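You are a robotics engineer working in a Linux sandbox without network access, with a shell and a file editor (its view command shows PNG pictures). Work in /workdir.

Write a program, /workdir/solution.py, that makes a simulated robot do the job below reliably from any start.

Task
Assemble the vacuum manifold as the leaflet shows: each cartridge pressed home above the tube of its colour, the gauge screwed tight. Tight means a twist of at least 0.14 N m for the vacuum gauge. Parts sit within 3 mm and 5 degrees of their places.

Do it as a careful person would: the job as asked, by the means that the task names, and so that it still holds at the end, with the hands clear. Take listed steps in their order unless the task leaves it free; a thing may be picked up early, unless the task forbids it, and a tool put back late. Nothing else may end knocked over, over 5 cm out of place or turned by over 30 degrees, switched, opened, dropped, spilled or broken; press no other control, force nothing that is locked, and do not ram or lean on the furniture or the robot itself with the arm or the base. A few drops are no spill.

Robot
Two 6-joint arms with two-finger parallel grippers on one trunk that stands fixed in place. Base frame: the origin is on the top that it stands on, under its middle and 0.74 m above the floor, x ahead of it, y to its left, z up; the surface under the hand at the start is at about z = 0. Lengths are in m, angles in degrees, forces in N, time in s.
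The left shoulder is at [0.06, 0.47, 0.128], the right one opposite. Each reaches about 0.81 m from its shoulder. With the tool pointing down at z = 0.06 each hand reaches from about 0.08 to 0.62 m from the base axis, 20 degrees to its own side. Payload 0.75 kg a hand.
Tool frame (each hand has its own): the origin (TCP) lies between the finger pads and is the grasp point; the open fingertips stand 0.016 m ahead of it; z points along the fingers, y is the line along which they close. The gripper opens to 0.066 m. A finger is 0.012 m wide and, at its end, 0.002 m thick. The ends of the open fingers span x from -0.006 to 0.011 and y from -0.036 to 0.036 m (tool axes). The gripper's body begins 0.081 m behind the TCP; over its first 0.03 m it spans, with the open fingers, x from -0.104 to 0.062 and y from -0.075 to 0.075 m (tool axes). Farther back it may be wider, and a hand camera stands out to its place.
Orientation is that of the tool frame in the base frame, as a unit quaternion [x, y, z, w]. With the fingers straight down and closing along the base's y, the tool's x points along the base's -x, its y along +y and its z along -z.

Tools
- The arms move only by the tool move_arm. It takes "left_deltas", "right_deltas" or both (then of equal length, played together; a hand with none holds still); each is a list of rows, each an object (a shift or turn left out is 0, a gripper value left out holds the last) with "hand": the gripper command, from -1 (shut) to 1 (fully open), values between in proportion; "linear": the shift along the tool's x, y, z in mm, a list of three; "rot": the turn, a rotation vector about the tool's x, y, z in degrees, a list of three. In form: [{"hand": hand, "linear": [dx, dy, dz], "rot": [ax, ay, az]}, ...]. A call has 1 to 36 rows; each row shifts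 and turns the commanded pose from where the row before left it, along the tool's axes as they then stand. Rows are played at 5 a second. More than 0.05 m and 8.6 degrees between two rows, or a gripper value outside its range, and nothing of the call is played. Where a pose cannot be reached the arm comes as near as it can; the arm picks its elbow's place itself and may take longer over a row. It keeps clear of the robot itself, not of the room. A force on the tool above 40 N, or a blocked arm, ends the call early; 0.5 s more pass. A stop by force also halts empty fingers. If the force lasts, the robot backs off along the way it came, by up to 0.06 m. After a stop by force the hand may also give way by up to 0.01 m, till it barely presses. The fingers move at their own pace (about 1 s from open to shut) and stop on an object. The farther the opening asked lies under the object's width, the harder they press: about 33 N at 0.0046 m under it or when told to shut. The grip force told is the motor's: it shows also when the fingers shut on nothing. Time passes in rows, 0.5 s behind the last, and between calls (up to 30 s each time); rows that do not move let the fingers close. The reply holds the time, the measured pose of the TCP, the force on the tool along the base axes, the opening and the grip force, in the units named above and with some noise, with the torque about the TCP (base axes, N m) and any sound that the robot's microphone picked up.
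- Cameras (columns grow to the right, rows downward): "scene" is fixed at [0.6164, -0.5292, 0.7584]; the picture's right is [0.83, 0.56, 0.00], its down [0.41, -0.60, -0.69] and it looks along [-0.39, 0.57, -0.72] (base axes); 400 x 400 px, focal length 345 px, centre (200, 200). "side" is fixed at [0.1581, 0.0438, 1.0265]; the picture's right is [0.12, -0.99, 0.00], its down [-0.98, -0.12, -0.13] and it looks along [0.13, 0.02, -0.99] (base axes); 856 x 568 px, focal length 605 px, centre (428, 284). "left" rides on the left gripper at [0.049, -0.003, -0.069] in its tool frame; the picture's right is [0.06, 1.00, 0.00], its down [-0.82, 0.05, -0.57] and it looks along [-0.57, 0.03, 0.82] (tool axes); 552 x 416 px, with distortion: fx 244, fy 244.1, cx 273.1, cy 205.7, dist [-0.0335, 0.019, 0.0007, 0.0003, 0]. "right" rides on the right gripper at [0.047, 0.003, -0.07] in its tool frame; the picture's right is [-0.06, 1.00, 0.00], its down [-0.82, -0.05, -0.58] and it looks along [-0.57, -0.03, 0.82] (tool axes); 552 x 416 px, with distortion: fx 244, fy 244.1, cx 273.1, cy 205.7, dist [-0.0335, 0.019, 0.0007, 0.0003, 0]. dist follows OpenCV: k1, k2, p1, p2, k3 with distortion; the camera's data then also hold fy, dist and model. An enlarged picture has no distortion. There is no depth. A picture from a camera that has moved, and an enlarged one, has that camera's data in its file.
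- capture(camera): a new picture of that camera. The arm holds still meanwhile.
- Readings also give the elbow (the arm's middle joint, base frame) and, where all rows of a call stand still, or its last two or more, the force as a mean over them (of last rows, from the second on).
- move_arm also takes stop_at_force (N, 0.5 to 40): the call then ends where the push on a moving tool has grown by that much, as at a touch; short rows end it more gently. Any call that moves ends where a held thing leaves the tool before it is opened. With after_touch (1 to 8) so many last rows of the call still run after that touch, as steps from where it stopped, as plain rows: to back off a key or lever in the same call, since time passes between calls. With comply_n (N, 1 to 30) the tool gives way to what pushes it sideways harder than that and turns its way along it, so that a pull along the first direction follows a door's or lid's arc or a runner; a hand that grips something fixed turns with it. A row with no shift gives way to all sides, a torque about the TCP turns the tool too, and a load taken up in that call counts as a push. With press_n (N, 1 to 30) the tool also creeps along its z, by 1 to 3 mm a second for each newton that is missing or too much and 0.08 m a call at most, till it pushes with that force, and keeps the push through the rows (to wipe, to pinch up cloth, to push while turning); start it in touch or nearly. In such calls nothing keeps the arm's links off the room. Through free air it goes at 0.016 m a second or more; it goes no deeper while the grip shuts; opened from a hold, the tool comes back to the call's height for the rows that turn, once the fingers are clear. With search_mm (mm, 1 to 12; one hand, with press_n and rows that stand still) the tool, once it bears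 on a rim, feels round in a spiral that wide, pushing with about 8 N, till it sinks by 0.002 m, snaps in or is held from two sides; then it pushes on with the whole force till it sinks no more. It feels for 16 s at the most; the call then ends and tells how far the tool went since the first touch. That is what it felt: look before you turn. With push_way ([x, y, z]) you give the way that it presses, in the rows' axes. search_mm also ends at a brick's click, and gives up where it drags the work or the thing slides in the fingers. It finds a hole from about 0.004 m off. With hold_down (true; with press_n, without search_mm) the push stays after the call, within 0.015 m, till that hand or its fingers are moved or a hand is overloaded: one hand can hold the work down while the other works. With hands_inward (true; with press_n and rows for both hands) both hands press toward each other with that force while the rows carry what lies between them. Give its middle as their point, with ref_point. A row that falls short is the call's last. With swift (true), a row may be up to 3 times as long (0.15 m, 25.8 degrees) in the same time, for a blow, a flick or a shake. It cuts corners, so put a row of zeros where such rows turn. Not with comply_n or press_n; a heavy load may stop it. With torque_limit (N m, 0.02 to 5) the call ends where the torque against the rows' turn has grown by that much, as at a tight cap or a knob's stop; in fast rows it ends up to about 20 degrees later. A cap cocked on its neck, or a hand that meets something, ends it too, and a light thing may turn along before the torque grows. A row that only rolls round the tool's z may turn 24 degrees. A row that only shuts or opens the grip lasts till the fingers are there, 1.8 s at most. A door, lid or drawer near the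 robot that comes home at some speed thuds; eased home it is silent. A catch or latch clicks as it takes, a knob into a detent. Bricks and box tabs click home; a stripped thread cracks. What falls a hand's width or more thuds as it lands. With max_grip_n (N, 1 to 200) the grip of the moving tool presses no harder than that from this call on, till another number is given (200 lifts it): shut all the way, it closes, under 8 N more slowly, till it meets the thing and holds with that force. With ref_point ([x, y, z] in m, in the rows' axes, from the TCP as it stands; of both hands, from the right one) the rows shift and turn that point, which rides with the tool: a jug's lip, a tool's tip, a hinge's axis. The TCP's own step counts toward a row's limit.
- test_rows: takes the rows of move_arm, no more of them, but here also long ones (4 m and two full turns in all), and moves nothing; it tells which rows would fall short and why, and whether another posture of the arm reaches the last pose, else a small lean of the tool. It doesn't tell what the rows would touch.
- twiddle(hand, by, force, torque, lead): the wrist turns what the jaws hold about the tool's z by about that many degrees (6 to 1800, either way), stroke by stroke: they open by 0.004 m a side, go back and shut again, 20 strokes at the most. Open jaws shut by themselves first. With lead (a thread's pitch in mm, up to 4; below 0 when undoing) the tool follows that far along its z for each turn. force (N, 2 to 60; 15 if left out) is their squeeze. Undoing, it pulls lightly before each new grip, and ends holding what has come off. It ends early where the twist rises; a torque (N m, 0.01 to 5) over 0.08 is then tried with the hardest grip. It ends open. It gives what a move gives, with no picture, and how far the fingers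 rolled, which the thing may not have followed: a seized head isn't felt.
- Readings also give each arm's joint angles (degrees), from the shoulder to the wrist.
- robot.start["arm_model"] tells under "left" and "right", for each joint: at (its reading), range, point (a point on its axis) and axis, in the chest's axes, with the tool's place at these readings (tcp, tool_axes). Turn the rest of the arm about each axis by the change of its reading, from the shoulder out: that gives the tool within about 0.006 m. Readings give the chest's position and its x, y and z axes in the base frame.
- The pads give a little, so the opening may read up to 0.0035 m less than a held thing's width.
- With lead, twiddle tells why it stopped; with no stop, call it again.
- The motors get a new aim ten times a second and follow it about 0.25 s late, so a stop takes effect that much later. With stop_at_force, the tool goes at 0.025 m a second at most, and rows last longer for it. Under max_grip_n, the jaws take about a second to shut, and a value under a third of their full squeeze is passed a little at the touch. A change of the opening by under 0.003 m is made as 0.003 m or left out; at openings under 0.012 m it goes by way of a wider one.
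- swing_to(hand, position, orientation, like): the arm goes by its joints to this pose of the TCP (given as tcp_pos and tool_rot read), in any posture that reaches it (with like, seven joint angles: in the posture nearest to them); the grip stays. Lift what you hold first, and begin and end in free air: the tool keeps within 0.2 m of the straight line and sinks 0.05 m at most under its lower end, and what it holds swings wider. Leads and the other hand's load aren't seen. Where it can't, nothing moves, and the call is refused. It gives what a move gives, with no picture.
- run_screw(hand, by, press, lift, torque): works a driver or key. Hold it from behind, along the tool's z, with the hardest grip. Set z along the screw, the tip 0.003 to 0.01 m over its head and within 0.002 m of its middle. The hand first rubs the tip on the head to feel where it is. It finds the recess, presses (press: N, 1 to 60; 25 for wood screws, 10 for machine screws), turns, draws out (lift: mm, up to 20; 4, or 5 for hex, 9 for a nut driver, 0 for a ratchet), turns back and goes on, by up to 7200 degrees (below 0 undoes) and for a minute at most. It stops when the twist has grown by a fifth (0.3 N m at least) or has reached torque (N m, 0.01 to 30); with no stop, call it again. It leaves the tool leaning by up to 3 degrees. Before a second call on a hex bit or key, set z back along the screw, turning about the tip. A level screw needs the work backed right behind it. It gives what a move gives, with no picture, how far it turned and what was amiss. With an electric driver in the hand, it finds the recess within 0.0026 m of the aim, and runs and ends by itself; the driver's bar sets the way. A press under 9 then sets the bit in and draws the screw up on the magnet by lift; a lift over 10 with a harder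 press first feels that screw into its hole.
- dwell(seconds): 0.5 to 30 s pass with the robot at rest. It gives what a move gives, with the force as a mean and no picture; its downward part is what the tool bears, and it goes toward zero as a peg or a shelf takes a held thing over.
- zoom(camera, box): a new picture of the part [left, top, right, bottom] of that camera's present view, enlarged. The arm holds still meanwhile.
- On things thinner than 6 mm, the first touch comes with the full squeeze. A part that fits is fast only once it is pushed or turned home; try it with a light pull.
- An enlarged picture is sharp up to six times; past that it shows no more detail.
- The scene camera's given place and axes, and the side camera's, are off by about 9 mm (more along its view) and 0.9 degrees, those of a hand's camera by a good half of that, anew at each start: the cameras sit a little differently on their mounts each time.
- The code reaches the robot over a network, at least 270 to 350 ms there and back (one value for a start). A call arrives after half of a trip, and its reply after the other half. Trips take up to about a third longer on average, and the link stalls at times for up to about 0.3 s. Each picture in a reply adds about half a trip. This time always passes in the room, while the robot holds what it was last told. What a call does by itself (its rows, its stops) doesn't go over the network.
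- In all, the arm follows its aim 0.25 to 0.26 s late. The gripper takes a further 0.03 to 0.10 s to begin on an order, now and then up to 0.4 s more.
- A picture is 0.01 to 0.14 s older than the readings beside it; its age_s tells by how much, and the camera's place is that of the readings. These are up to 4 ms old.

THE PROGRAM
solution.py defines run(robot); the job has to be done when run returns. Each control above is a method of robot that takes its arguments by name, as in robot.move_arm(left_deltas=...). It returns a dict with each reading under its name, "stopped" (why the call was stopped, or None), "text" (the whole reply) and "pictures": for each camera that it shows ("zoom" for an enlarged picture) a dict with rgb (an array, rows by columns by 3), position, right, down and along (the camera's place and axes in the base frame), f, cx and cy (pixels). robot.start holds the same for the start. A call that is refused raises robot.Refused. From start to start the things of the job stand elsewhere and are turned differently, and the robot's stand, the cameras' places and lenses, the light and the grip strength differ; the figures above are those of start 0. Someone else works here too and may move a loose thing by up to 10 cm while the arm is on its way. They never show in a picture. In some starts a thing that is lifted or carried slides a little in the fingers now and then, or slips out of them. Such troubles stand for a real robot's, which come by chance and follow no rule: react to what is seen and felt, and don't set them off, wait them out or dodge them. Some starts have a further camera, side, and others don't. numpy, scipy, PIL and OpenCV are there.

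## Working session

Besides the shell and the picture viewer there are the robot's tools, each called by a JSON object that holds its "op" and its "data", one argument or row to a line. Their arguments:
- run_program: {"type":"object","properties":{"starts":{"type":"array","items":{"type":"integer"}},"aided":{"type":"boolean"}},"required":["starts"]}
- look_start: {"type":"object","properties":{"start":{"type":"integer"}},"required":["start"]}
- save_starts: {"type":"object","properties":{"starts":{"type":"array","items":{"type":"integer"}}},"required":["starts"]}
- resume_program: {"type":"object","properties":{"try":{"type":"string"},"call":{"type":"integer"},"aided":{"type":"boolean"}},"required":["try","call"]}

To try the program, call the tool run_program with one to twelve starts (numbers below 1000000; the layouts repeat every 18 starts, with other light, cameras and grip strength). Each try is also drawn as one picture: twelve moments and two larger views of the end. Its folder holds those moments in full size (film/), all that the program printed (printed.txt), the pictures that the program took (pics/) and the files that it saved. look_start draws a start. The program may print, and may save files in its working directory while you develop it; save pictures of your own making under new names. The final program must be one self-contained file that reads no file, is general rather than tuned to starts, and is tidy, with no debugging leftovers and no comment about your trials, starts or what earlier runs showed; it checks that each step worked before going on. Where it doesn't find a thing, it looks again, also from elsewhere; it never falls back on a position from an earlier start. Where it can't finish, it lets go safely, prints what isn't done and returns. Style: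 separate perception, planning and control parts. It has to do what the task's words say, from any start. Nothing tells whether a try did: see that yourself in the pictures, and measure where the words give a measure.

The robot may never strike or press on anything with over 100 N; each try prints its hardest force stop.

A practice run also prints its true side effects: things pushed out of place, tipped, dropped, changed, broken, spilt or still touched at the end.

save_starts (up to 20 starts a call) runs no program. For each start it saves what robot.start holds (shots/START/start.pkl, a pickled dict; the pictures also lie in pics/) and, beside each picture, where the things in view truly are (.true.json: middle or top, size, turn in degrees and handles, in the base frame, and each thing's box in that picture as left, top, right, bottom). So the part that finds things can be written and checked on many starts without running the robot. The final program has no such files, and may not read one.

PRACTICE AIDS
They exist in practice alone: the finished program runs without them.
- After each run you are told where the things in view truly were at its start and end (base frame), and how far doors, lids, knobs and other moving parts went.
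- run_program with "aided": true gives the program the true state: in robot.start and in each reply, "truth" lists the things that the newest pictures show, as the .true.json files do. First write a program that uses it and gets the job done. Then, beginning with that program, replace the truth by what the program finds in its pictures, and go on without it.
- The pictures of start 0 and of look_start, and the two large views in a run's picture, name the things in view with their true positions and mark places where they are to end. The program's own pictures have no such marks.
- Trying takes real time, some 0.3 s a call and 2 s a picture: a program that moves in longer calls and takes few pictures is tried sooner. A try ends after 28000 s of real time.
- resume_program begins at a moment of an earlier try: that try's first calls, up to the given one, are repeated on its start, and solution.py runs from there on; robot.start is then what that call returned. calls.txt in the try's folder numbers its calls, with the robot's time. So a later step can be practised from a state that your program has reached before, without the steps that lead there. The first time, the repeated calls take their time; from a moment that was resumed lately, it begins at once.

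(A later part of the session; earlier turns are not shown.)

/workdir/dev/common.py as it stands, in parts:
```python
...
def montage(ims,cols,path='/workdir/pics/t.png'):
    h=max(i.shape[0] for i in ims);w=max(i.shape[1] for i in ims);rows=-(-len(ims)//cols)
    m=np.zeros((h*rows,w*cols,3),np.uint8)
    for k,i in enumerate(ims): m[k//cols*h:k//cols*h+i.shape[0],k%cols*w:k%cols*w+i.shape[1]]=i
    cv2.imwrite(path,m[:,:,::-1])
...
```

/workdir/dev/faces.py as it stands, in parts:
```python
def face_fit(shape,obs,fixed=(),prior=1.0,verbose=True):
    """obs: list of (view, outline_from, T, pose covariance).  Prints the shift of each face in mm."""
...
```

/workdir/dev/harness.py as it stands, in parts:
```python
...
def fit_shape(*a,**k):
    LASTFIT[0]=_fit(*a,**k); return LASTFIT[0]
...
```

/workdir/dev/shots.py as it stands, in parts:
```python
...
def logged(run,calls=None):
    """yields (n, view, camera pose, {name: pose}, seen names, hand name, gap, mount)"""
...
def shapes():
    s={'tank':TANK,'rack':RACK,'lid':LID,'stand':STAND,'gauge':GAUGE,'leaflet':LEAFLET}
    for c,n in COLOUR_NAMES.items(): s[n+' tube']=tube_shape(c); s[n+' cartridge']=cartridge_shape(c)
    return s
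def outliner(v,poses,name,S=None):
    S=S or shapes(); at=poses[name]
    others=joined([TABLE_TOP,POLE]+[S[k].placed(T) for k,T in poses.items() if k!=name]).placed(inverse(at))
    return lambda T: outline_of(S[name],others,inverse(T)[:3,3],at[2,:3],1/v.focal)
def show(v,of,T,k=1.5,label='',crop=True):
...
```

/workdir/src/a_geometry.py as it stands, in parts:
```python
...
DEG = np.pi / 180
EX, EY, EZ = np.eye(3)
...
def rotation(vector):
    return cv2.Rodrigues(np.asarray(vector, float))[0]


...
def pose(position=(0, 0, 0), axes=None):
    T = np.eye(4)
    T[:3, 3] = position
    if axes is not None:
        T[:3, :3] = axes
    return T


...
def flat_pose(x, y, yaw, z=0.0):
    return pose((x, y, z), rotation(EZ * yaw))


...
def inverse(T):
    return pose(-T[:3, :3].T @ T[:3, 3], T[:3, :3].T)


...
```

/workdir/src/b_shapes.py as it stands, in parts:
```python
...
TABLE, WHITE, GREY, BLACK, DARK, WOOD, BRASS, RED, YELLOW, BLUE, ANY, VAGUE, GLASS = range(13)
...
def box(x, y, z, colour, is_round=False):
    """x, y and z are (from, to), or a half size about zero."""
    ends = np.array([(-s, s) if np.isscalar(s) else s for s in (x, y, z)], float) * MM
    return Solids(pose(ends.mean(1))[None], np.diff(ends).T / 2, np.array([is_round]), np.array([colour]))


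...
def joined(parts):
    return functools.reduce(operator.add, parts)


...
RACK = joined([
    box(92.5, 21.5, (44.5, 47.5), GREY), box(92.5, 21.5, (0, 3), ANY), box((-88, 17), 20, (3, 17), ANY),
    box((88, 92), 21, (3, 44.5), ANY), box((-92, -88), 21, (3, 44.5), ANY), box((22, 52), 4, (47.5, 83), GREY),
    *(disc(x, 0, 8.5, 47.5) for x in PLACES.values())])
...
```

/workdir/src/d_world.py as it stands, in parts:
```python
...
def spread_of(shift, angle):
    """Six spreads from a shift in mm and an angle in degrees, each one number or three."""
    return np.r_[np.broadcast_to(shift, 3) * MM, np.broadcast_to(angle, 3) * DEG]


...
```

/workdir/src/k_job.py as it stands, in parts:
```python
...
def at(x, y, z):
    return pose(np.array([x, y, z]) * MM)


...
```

View /workdir/pics/t.png

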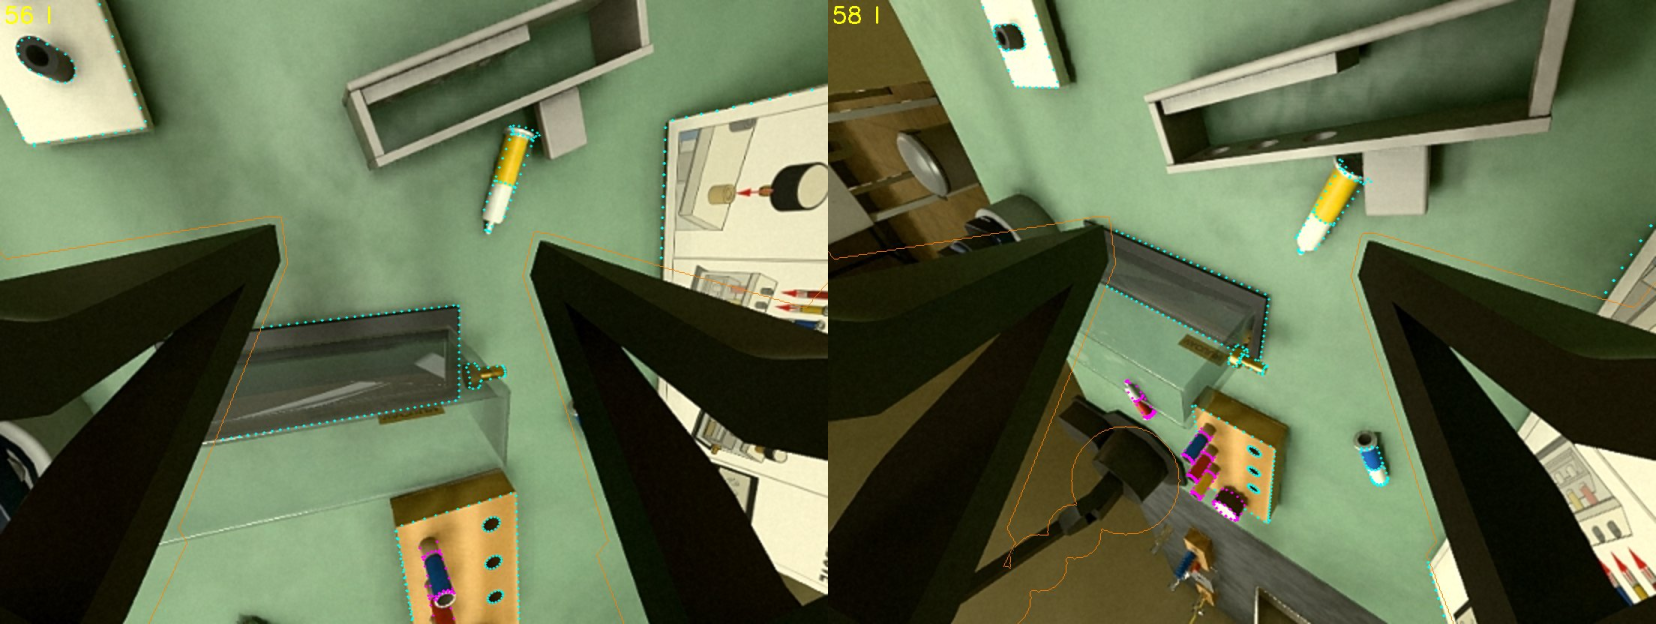

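```bash
cd /workdir && cat > dev/v7.py <<'EOF'
exec(open('/workdir/dev/shots.py').read())
rng=np.random.default_rng(0)
R2=joined([box(92.5,21.5,(43.5,47.5),GREY),box(92.5,21.5,(0,5),GREY),box((-84,17),18,(5,13),GREY),box((87,92.5),21.5,(5,43.5),GREY),box((-92.5,-87),21.5,(5,43.5),GREY),box((22,52),4,(47.5,83),GREY)])+RACK[6:]
obs=[];ims=[]
for n,v,cam,poses,*_ in logged('020',(56,58,61,64)):
    S=shapes(); S['rack']=R2
    poses['rack']=flat_pose(.354,.162,15*DEG)@pose((0,0,.0215),rotation(EX*90*DEG))@at(0,0,-41.5)
    of=outliner(v,poses,'rack',S); g=inverse(cam)@poses['rack']
    f=fit_shape(v,of,g,np.diag(spread_of((4,1.5,4),(.5,1,.5))**2),rng,.6)
    if f: obs.append((v,of,f.T,np.diag(spread_of(2,1)**2))); ims.append(show(v,of,f.T,2.5,'%d q%.2f'%(n,f.quality)))
face_fit(R2,obs,[('z',47.5),('x',92.5),('x',-92.5)],prior=2)
montage(ims,2)
EOF
python3 dev/v7.py
```

```text
  x=-84.0                -0.91 +-0.49  n=5 sure=1.00
  x=-87.0                +0.62 +-0.31  n=24 sure=0.82
  x=-92.5                +0.00 +-0.03  n=30 sure=0.93
  x=17.0                 +1.15 +-0.56  n=6 sure=0.71
  x=22.0                 +0.43 +-0.31  n=26 sure=0.80
  x=52.0                 +0.01 +-0.29  n=23 sure=0.96
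  x=87.0                 -0.29 +-0.26  n=29 sure=0.96
  x=92.5                 -0.00 +-0.03  n=19 sure=0.69
  y=-21.5                +3.80 +-1.00  n=41 sure=0.45
  y=-4.0                 +0.34 +-1.97  n=3 sure=0.46
  y=18.0                 -2.17 +-0.82  n=86 sure=0.83
  y=21.5                 -0.91 +-0.80  n=427 sure=0.79
  y=4.0                  -0.40 +-0.85  n=69 sure=0.93
  z=0.0                  +1.93 +-0.24  n=86 sure=0.72
  z=13.0                 +2.11 +-0.19  n=64 sure=0.75
  z=43.5                 -1.07 +-0.13  n=155 sure=0.70
  z=47.5                 -0.00 +-0.03  n=110 sure=0.85
  z=5.0                  +1.80 +-0.24  n=73 sure=0.82
  z=83.0                 +2.43 +-0.34  n=22 sure=0.99
  rms px 0.31975889142082253
```

View /workdir/pics/t.png

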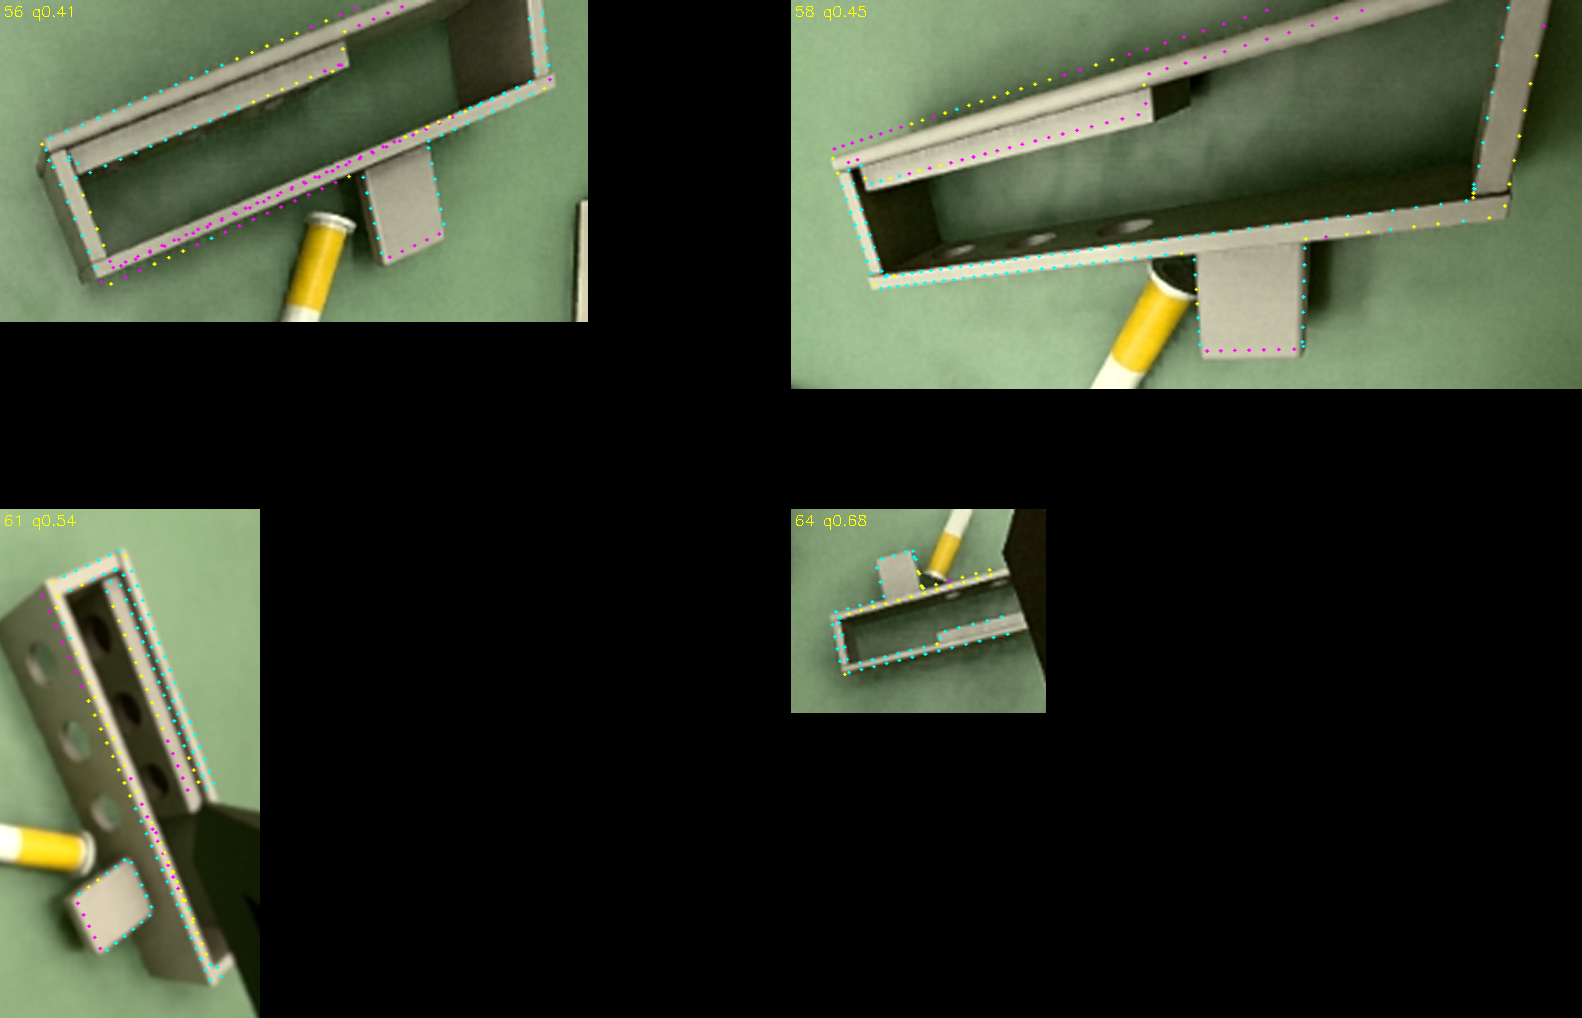

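```bash
cd /workdir; wc -l src/*.py dev/*.py; cat src/a_geometry.py src/b_shapes.py
```

```text
   172 src/a_geometry.py
   213 src/b_shapes.py
   273 src/c_vision.py
   258 src/d_world.py
   191 src/e_eyes.py
   119 src/f_planning.py
   250 src/g_transfers.py
   152 src/h_control.py
   103 src/i_scout.py
   240 src/j_handling.py
   152 src/k_job.py
     7 dev/build.py
    66 dev/calib_main.py
    80 dev/calib_main2.py
    19 dev/common.py
    22 dev/exp_c.py
    16 dev/exp_fr.py
    29 dev/exp_g.py
    20 dev/exp_g2.py
    15 dev/exp_g3.py
    46 dev/exp_stiff.py
    41 dev/faces.py
   135 dev/fit0.py
   120 dev/harness.py
     6 dev/j1.py
    20 dev/j2.py
    10 dev/j3.py
    13 dev/j4.py
    15 dev/j5.py
    19 dev/j6.py
     7 dev/lay.py
    14 dev/layouts.py
     7 dev/m.py
    13 dev/main_a.py
    14 dev/main_survey.py
    21 dev/p1.py
    14 dev/p2.py
    50 dev/replay.py
    34 dev/shots.py
    11 dev/t1.py
    14 dev/t10.py
     5 dev/t11.py
     9 dev/t12.py
     6 dev/t13.py
     6 dev/t14.py
    57 dev/t15.py
    15 dev/t16.py
    30 dev/t17.py
    14 dev/t18.py
    20 dev/t2.py
    28 dev/t3.py
     9 dev/t4.py
     5 dev/t5.py
    18 dev/t6.py
    24 dev/t7.py
    20 dev/t8.py
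    11 dev/t9.py
     4 dev/u1.py
    22 dev/u10.py
    11 dev/u11.py
    24 dev/u12.py
    18 dev/u13.py
    26 dev/u14.py
    20 dev/u2.py
    24 dev/u3.py
     7 dev/u4.py
    20 dev/u5.py
    40 dev/u6.py
    15 dev/u7.py
     8 dev/u8.py
    49 dev/u9.py
     8 dev/v1.py
    22 dev/v2.py
     5 dev/v3.py
    17 dev/v4.py
     9 dev/v5.py
    10 dev/v6.py
    12 dev/v7.py
  3669 total
import contextlib
import functools
import itertools
import operator

import cv2
import numpy as np
from scipy.linalg import cho_factor, cho_solve, eigvalsh
from scipy.spatial.distance import cdist
from scipy.spatial.transform import Rotation

MM = 1e-3
DEG = np.pi / 180
EX, EY, EZ = np.eye(3)


# =============================================================================
# Geometry: rigid poses are 4 x 4 matrices, lengths are in m, angles in radians
# =============================================================================

def unit(v):
    v = np.asarray(v, float)
    return v / np.maximum(np.linalg.norm(v, axis=-1, keepdims=True), 1e-12)


def wrap(angle):
    return (angle + np.pi) % (2 * np.pi) - np.pi


def crossing(v):
    """The matrix that takes the cross product with v."""
    return np.array([[0, -v[2], v[1]], [v[2], 0, -v[0]], [-v[1], v[0], 0]])


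def rotation(vector):
    return cv2.Rodrigues(np.asarray(vector, float))[0]


def rotation_vector(matrix):
    return Rotation.from_matrix(matrix).as_rotvec()


def pose(position=(0, 0, 0), axes=None):
    T = np.eye(4)
    T[:3, 3] = position
    if axes is not None:
        T[:3, :3] = axes
    return T


def turn(vector):
    return pose(axes=rotation(vector))


def flat_pose(x, y, yaw, z=0.0):
    return pose((x, y, z), rotation(EZ * yaw))


def yaw_of(T):
    return np.arctan2(T[1, 0], T[0, 0])


def inverse(T):
    return pose(-T[:3, :3].T @ T[:3, 3], T[:3, :3].T)


def apply(T, points):
    return np.asarray(points, float) @ T[:3, :3].T + T[:3, 3]


def shifted(T, shift):
    """T moved by a vector that is given in the outer frame."""
    return pose(T[:3, 3] + shift, T[:3, :3])


def step(twist):
    """The pose of a small step: three shifts and a rotation vector."""
    return pose(twist[:3], rotation(twist[3:]))


def twist_of(T):
    return np.r_[T[:3, 3], rotation_vector(T[:3, :3])]


def between(A, B, share):
    """The pose that lies the given share of the way from A to B."""
    return A @ step(twist_of(inverse(A) @ B) * share)


def apart(A, B):
    """Distance and angle between two poses."""
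    d = twist_of(inverse(A) @ B)
    return np.linalg.norm(d[:3]), np.linalg.norm(d[3:])


def angle_between(a, b):
    return np.arccos(np.clip(unit(a) @ unit(b), -1, 1))


def aligning(a, b):
    """The smallest rotation that takes direction a to direction b."""
    return rotation(unit(np.cross(a, b)) * angle_between(a, b))


def tool_down(position, yaw, lean=0.0):
    """A tool pose with the fingers down and the tool's x at this yaw. A lean lowers the camera's side."""
    return pose(position, rotation(EZ * yaw) @ np.diag([1, -1, -1]) @ rotation(-EY * lean))


class Kinematics:
    """One arm: a waist, a shoulder and an elbow, then a wrist whose three axes meet."""

    JOINTS = [0, 1, 3, 4, 5, 6]

    def __init__(self, model, chest):
        pick = lambda key: np.array(model[key], float)[self.JOINTS]
        at, axes, points = pick("at") * DEG, unit(pick("axis")), pick("point") + chest
        self.limits = pick("range") * DEG
        self.signs = np.where([1, 0, 0, 1, 0, 1], np.sign(axes[0, 2]), 1.0)
        self.shoulder = points[1]
        upper = points[2] - points[1]
        self.upper = np.linalg.norm(upper)
        outward = np.cross(axes[1], EZ)
        self.crook = np.arctan2(upper @ outward, upper[2]) - at[1]
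        self.fore = np.linalg.norm(points[4] - points[2])
        self.hand = np.linalg.norm(np.array(model["tcp"]) + chest - points[4])

    def chain(self, q):
        """The tool's pose, and each joint's axis and a point on it."""
        R, axes, frames = np.eye(3), [], []
        for axis, sign, angle in zip((EZ, EY, EY, EZ, EY, EZ), self.signs, q):
            axes.append(R @ axis * sign)
            R = R @ rotation(axis * sign * angle)
            frames.append(R)
        elbow = self.shoulder + frames[1] @ [np.sin(self.crook), 0, np.cos(self.crook)] * self.upper
        wrist = elbow + frames[2][:, 2] * self.fore
        points = np.array([self.shoulder, self.shoulder, elbow, wrist, wrist, wrist])
        return pose(wrist + R[:, 2] * self.hand, R), np.array(axes), points

    def forward(self, q):
        return self.chain(q)[0]

    def jacobian(self, q):
        """The TCP's shift and turn (base axes) for each joint's turn."""
        T, axes, points = self.chain(q)
        return np.hstack([np.cross(axes, T[:3, 3] - points), axes]).T

    def gravity(self, q):
        """The torque that the arm's own weight puts on each joint, in N m."""
        T, axes, points = self.chain(q)
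        masses = ((points[1:3].mean(0), 0.8, 2), (points[2:4].mean(0), 0.7, 3), (apply(T, (-0.01, 0, -0.12)), 0.8, 6))
        levers = axes[:, 0] * -points[:, 1] + axes[:, 1] * points[:, 0]
        return sum(-9.81 * mass * (axes[:, 0] * c[1] - axes[:, 1] * c[0] + levers) * (np.arange(6) < borne_by)
                   for c, mass, borne_by in masses)

    def solve(self, T):
        """The joint angles for this pose with the elbow up and the wrist bent forwards, or None."""
        reach = T[:3, 3] - T[:3, 2] * self.hand - self.shoulder
        span = np.linalg.norm(reach)
        if not abs(self.upper - self.fore) + 0.02 < span < self.upper + self.fore:
            return None
        corner = lambda a, b, c: np.arccos((a * a + b * b - c * c) / (2 * a * b))
        waist = np.arctan2(reach[1], reach[0])
        upper = np.arctan2(np.hypot(*reach[:2]), reach[2]) - corner(self.upper, span, self.fore)
        fore = upper + np.pi - corner(self.upper, self.fore, span)
        W = (rotation(EZ * waist) @ rotation(EY * fore)).T @ T[:3, :3]
        wrist = np.arctan2(W[1, 2], W[0, 2]), np.arccos(min(W[2, 2], 1)), np.arctan2(W[2, 1], -W[2, 0])
        return np.array([waist, upper - self.crook, fore - upper + self.crook, *wrist]) * self.signs

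    def room(self, q):
        """How far the joints are from the nearest end of their range."""
        return min((q - self.limits[:, 0]).min(), (self.limits[:, 1] - q).min())


# =============================================================================
# Shapes: the things of the job as boxes and round rods (sizes in mm, z up from the foot)
# =============================================================================

# ANY may have any colour, VAGUE has no edge to go by, and GLASS hides nothing.
TABLE, WHITE, GREY, BLACK, DARK, WOOD, BRASS, RED, YELLOW, BLUE, ANY, VAGUE, GLASS = range(13)


class Solids:
    """Boxes and round rods, each with a frame at its middle, half sizes and a colour."""

    def __init__(self, frames, halves, rounds, colours):
        self.frames, self.halves, self.rounds, self.colours = frames, halves, rounds, colours

    def fields(self):
        return self.frames, self.halves, self.rounds, self.colours

    def __len__(self):
        return len(self.frames)

    def __add__(self, other):
        return Solids(*(np.concatenate(pair) for pair in zip(self.fields(), other.fields())))

    def __getitem__(self, chosen):
        return Solids(*(field[chosen] for field in self.fields()))

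    def placed(self, T):
        return Solids(T @ self.frames, self.halves, self.rounds, self.colours)

    def painted(self, colour):
        return Solids(self.frames, self.halves, self.rounds, np.full(len(self), colour))

    def corners(self):
        signs = np.array(list(itertools.product((-1, 1), repeat=3)))
        return np.vstack([apply(T, signs * half) for T, half in zip(self.frames, self.halves)])

    def local(self, points):
        return (points[None] - self.frames[:, None, :3, 3]) @ self.frames[:, :3, :3]

    def distances(self, points):
        """The signed distance of each point from the nearest solid."""
        p = np.abs(self.local(points))
        p[self.rounds, :, 0] = np.hypot(p[self.rounds, :, 0], p[self.rounds, :, 1])
        p[self.rounds, :, 1] = -1
        x, y, z = (p - self.halves[:, None]).transpose(2, 0, 1)
        outside = np.sqrt(np.maximum(x, 0) ** 2 + np.maximum(y, 0) ** 2 + np.maximum(z, 0) ** 2)
        return (outside + np.minimum(np.maximum(np.maximum(x, y), z), 0)).min(0)

    def cast(self, eye, targets):
        """For rays from the eye to the targets: the share of the way to the first hit, the solid
        that is hit, and the normal there (zero on a rod's round side)."""
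        o = self.local(eye[None])
        d = (targets - eye)[None] @ self.frames[:, :3, :3] + 1e-12
        middle, half = -o / d, np.abs(self.halves[:, None] / d)
        near, far = middle - half, middle + half
        r = self.rounds
        a, b = (d[r, :, :2] ** 2).sum(2), (d[r, :, :2] * o[r, :, :2]).sum(2)
        square = b * b - a * ((o[r, :, :2] ** 2).sum(2) - self.halves[r, :1] ** 2)
        root = np.where(square > 0, np.sqrt(np.abs(square)), -a)
        near[r, :, 0] = near[r, :, 1] = (-b - root) / a
        far[r, :, 0] = far[r, :, 1] = (-b + root) / a
        enter = np.maximum(np.maximum(near[..., 0], near[..., 1]), near[..., 2])
        leave = np.minimum(np.minimum(far[..., 0], far[..., 1]), far[..., 2])
        enter[(enter >= leave) | (enter <= 0)] = np.inf
        index, rays = enter.argmin(0), np.arange(len(targets))
        axis = near[index, rays].argmax(1)
        normal = -np.sign(d[index, rays, axis])[:, None] * self.frames[index, :3, axis]
        return enter[index, rays], index, normal * ~(r[index] & (axis < 2))[:, None]

    def edges(self, eye, spacing):
        """Points along all edges and along the rods' outlines as seen from the eye, with tangents."""
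        found = []
        for T, half, is_round in zip(self.frames, self.halves, self.rounds):
            if is_round:
                count = max(14, int(2 * np.pi * half[0] / spacing))
                angles = np.arange(count) * 2 * np.pi / count
                ring = np.column_stack([np.cos(angles), np.sin(angles), np.zeros(count)])
                ends = (1, -1) if half[2] > 0.1 * MM else (1,)
                pieces = [(ring * half[0] + EZ * half[2] * s, np.cross(EZ, ring)) for s in ends]
                x, y, _ = apply(inverse(T), eye)
                spread = np.arccos(min(1, half[0] / max(np.hypot(x, y), 1e-9)))
                for angle in np.arctan2(y, x) + np.array([spread, -spread]):
                    side = half[0] * np.array([np.cos(angle), np.sin(angle), 0])
                    pieces.append(segment(side - EZ * half[2], side + EZ * half[2], spacing))
            else:
                pieces = []
                for axis, s, t in itertools.product(range(3), (1, -1), (1, -1)):
                    end = half * np.roll([1, s, t], axis)
                    pieces.append(segment(end * np.roll([-1, 1, 1], axis), end, spacing))
            found += [(apply(T, points), tangents @ T[:3, :3].T) for points, tangents in pieces]
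        return np.vstack([p for p, _ in found]), np.vstack([t for _, t in found])


def segment(a, b, spacing):
    count = int(np.linalg.norm(b - a) / spacing + 0.3)
    shares = (np.arange(count)[:, None] + 0.5) / max(count, 1)
    return a + (b - a) * shares, np.tile(unit(b - a), (count, 1))


def box(x, y, z, colour, is_round=False):
    """x, y and z are (from, to), or a half size about zero."""
    ends = np.array([(-s, s) if np.isscalar(s) else s for s in (x, y, z)], float) * MM
    return Solids(pose(ends.mean(1))[None], np.diff(ends).T / 2, np.array([is_round]), np.array([colour]))


def rod(x, y, radius, z, colour):
    return box((x - radius, x + radius), (y - radius, y + radius), z, colour, True)


def disc(x, y, radius, z, colour=ANY):
    """A round mark on a top face, such as the mouth of a hole."""
    return rod(x, y, radius, (z - 0.02, z + 0.02), colour)


def joined(parts):
    return functools.reduce(operator.add, parts)


PLACES = {RED: -68, YELLOW: -34, BLUE: 0}
STAND_SLOTS = [(-80, -30), (-30, -30), (20, -30)]
SOCKET_X = 70

TABLE_AREA = np.array([[-0.04, -0.60], [0.76, 0.60]])
TABLE_TOP = box(*TABLE_AREA.T / MM, (-30, 0), TABLE)
POLE = rod(0, 0, 55, (0, 40), DARK) + rod(0, 0, 22, (40, 1000), DARK)
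TANK = joined([
    box(108, 42, (0.5, 5.5), BLACK),
    box(100, (23.5, 29), (6, 106), GLASS), box(100, (-29, -23.5), (6, 106), GLASS),
    box((94.5, 100), 29, (6, 106), GLASS), box((-100, -94.5), 29, (6, 106), GLASS),
    (rod(0, 0, 9, (100, 108), BRASS) + rod(0, 0, 4.2, (108, 129.5), BRASS)).placed(
        pose((0, 0, 40 * MM), rotation(EY * 90 * DEG)))])
RACK = joined([
    box(92.5, 21.5, (44.5, 47.5), GREY), box(92.5, 21.5, (0, 3), ANY), box((-88, 17), 20, (3, 17), ANY),
    box((88, 92), 21, (3, 44.5), ANY), box((-92, -88), 21, (3, 44.5), ANY), box((22, 52), 4, (47.5, 83), GREY),
    *(disc(x, 0, 8.5, 47.5) for x in PLACES.values())])
LID = joined([
    box(100, 29, (8, 18), WHITE), box(93.5, 22.5, (0, 8), ANY),
    rod(SOCKET_X, 0, 9.3, (18, 32), BRASS), disc(SOCKET_X, 0, 6.1, 32),
    *(rod(x, 0, 7.2, (18, 30.5), BLACK) for x in PLACES.values())])
STAND = joined([box(110, 55, (0, 32), WOOD), *(disc(x, -y, 8.3, 32) for x, y in STAND_SLOTS)])
GAUGE = joined([rod(0, 0, 21, (19, 38), BLACK), disc(0, 0, 19.3, 38, WHITE), rod(0, 0, 5, (0, 19), BRASS)])
LEAFLET = joined([
    box(210.5, (0, 0.1), (4, 303), WHITE).placed(pose((0, -97.5 * MM, 0), rotation(EX * -28.8 * DEG))),
    box(200, (0, 1), (0, 265), ANY).placed(pose((0, 96 * MM, 0), rotation(EX * 10 * DEG)))])


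def tube_shape(colour):
    return joined([rod(0, 0, 8, (0, 42), WHITE), rod(0, 0, 8, (42, 74.5), colour),
                   rod(0, 0, 8, (74.5, 75), WHITE), disc(0, 0, 6.6, 75)])


def cartridge_shape(colour):
    return joined([rod(0, 0, 1.9, (0, 7.8), WHITE), rod(0, 0, 7.75, (7.8, 10.3), VAGUE),
                   rod(0, 0, 7.75, (10.3, 34.3), WHITE), rod(0, 0, 7.8, (34.3, 66.7), colour),
                   rod(0, 0, 7.75, (66.7, 68.8), WHITE), rod(0, 0, 10.6, (68.8, 71), WHITE), disc(0, 0, 6.5, 71)])


# The hand in its tool frame. A finger tapers to its tip; the pad's middle lies a little off the TCP.

PAD_X, TIP_Z, FULL_GAP = 3.4 * MM, 16 * MM, 66 * MM
PAD = np.array([PAD_X, 0, TIP_Z - 5 * MM])


def finger_section(back, gap):
    """A finger's extent in x and y, and its z, this far behind the tip."""
    return ((-1.45 * MM - 0.273 * back, 8.5 * MM + 0.218 * back),
            (gap / 2 + 0.052 * back, gap / 2 + 0.85 * MM + 0.385 * back), TIP_Z - back)


def finger_hulls(gap, margin):
    """The corners of convex bodies that hold the fingers."""
    grow = np.array([-margin, margin])
    blade = [(x, y, z + margin) for xs, ys, z in (finger_section(back, gap) for back in (0, 0.06))
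             for x in xs + grow for y in ys + grow]
    root = box((-24, 32), (gap / MM / 2 + 2, gap / MM / 2 + 30), (-64, -42), DARK).corners()
    return [np.array(body) * [1, side, 1] for body in (blade, root) for side in (1, -1)]


def spheres(points, radius):
    return np.column_stack([points, np.full(len(points), radius)])


def row_of_spheres(a, b, radius, count):
    return spheres(np.linspace(a, b, count), radius)


HAND_BODY = MM * np.vstack([
    row_of_spheres((-10, -66, -90), (-10, 66, -90), 22, 7), row_of_spheres((20, -66, -90), (20, 66, -90), 22, 7),
    row_of_spheres((53, 0, -83), (30, 0, -100), 22, 2), row_of_spheres((0, 0, -125), (0, 0, -165), 48, 2),
    row_of_spheres((-88, -10, -116), (-88, 10, -116), 40, 2), row_of_spheres((-50, 0, -125), (-50, 0, -125), 30, 1)])


@functools.lru_cache(64)
def hand_spheres(gap):
    """Spheres (x, y, z, radius) that stand for the hand: bare points on the blades, then its body."""
    blade = [(x, y, z, 0) for back in np.array([0, 5, 10, 16, 22, 28, 35, 42, 50]) * MM
             for xs, ys, z in [finger_section(back, gap)] for x in np.linspace(*xs, 3) for y in ys]
    root = row_of_spheres((-14 * MM, gap / 2 + 0.016, -0.054), (20 * MM, gap / 2 + 0.016, -0.054), 0.018, 3)
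    finger = np.vstack([blade, root])
    return np.vstack([finger, finger * [1, -1, 1, 1], HAND_BODY])


def arm_spheres(joints):
    """Spheres that stand for an arm's foot and links, given a point on each joint."""
    shoulder, elbow, wrist = joints[1:4]
    return np.vstack([spheres([shoulder - 0.05 * EZ], 0.1), row_of_spheres(shoulder, elbow, 0.045, 6),
                      row_of_spheres(elbow, wrist, 0.045, 7)])


def placed_spheres(T, balls):
    return np.column_stack([apply(T, balls[:, :3]), balls[:, 3]])
```

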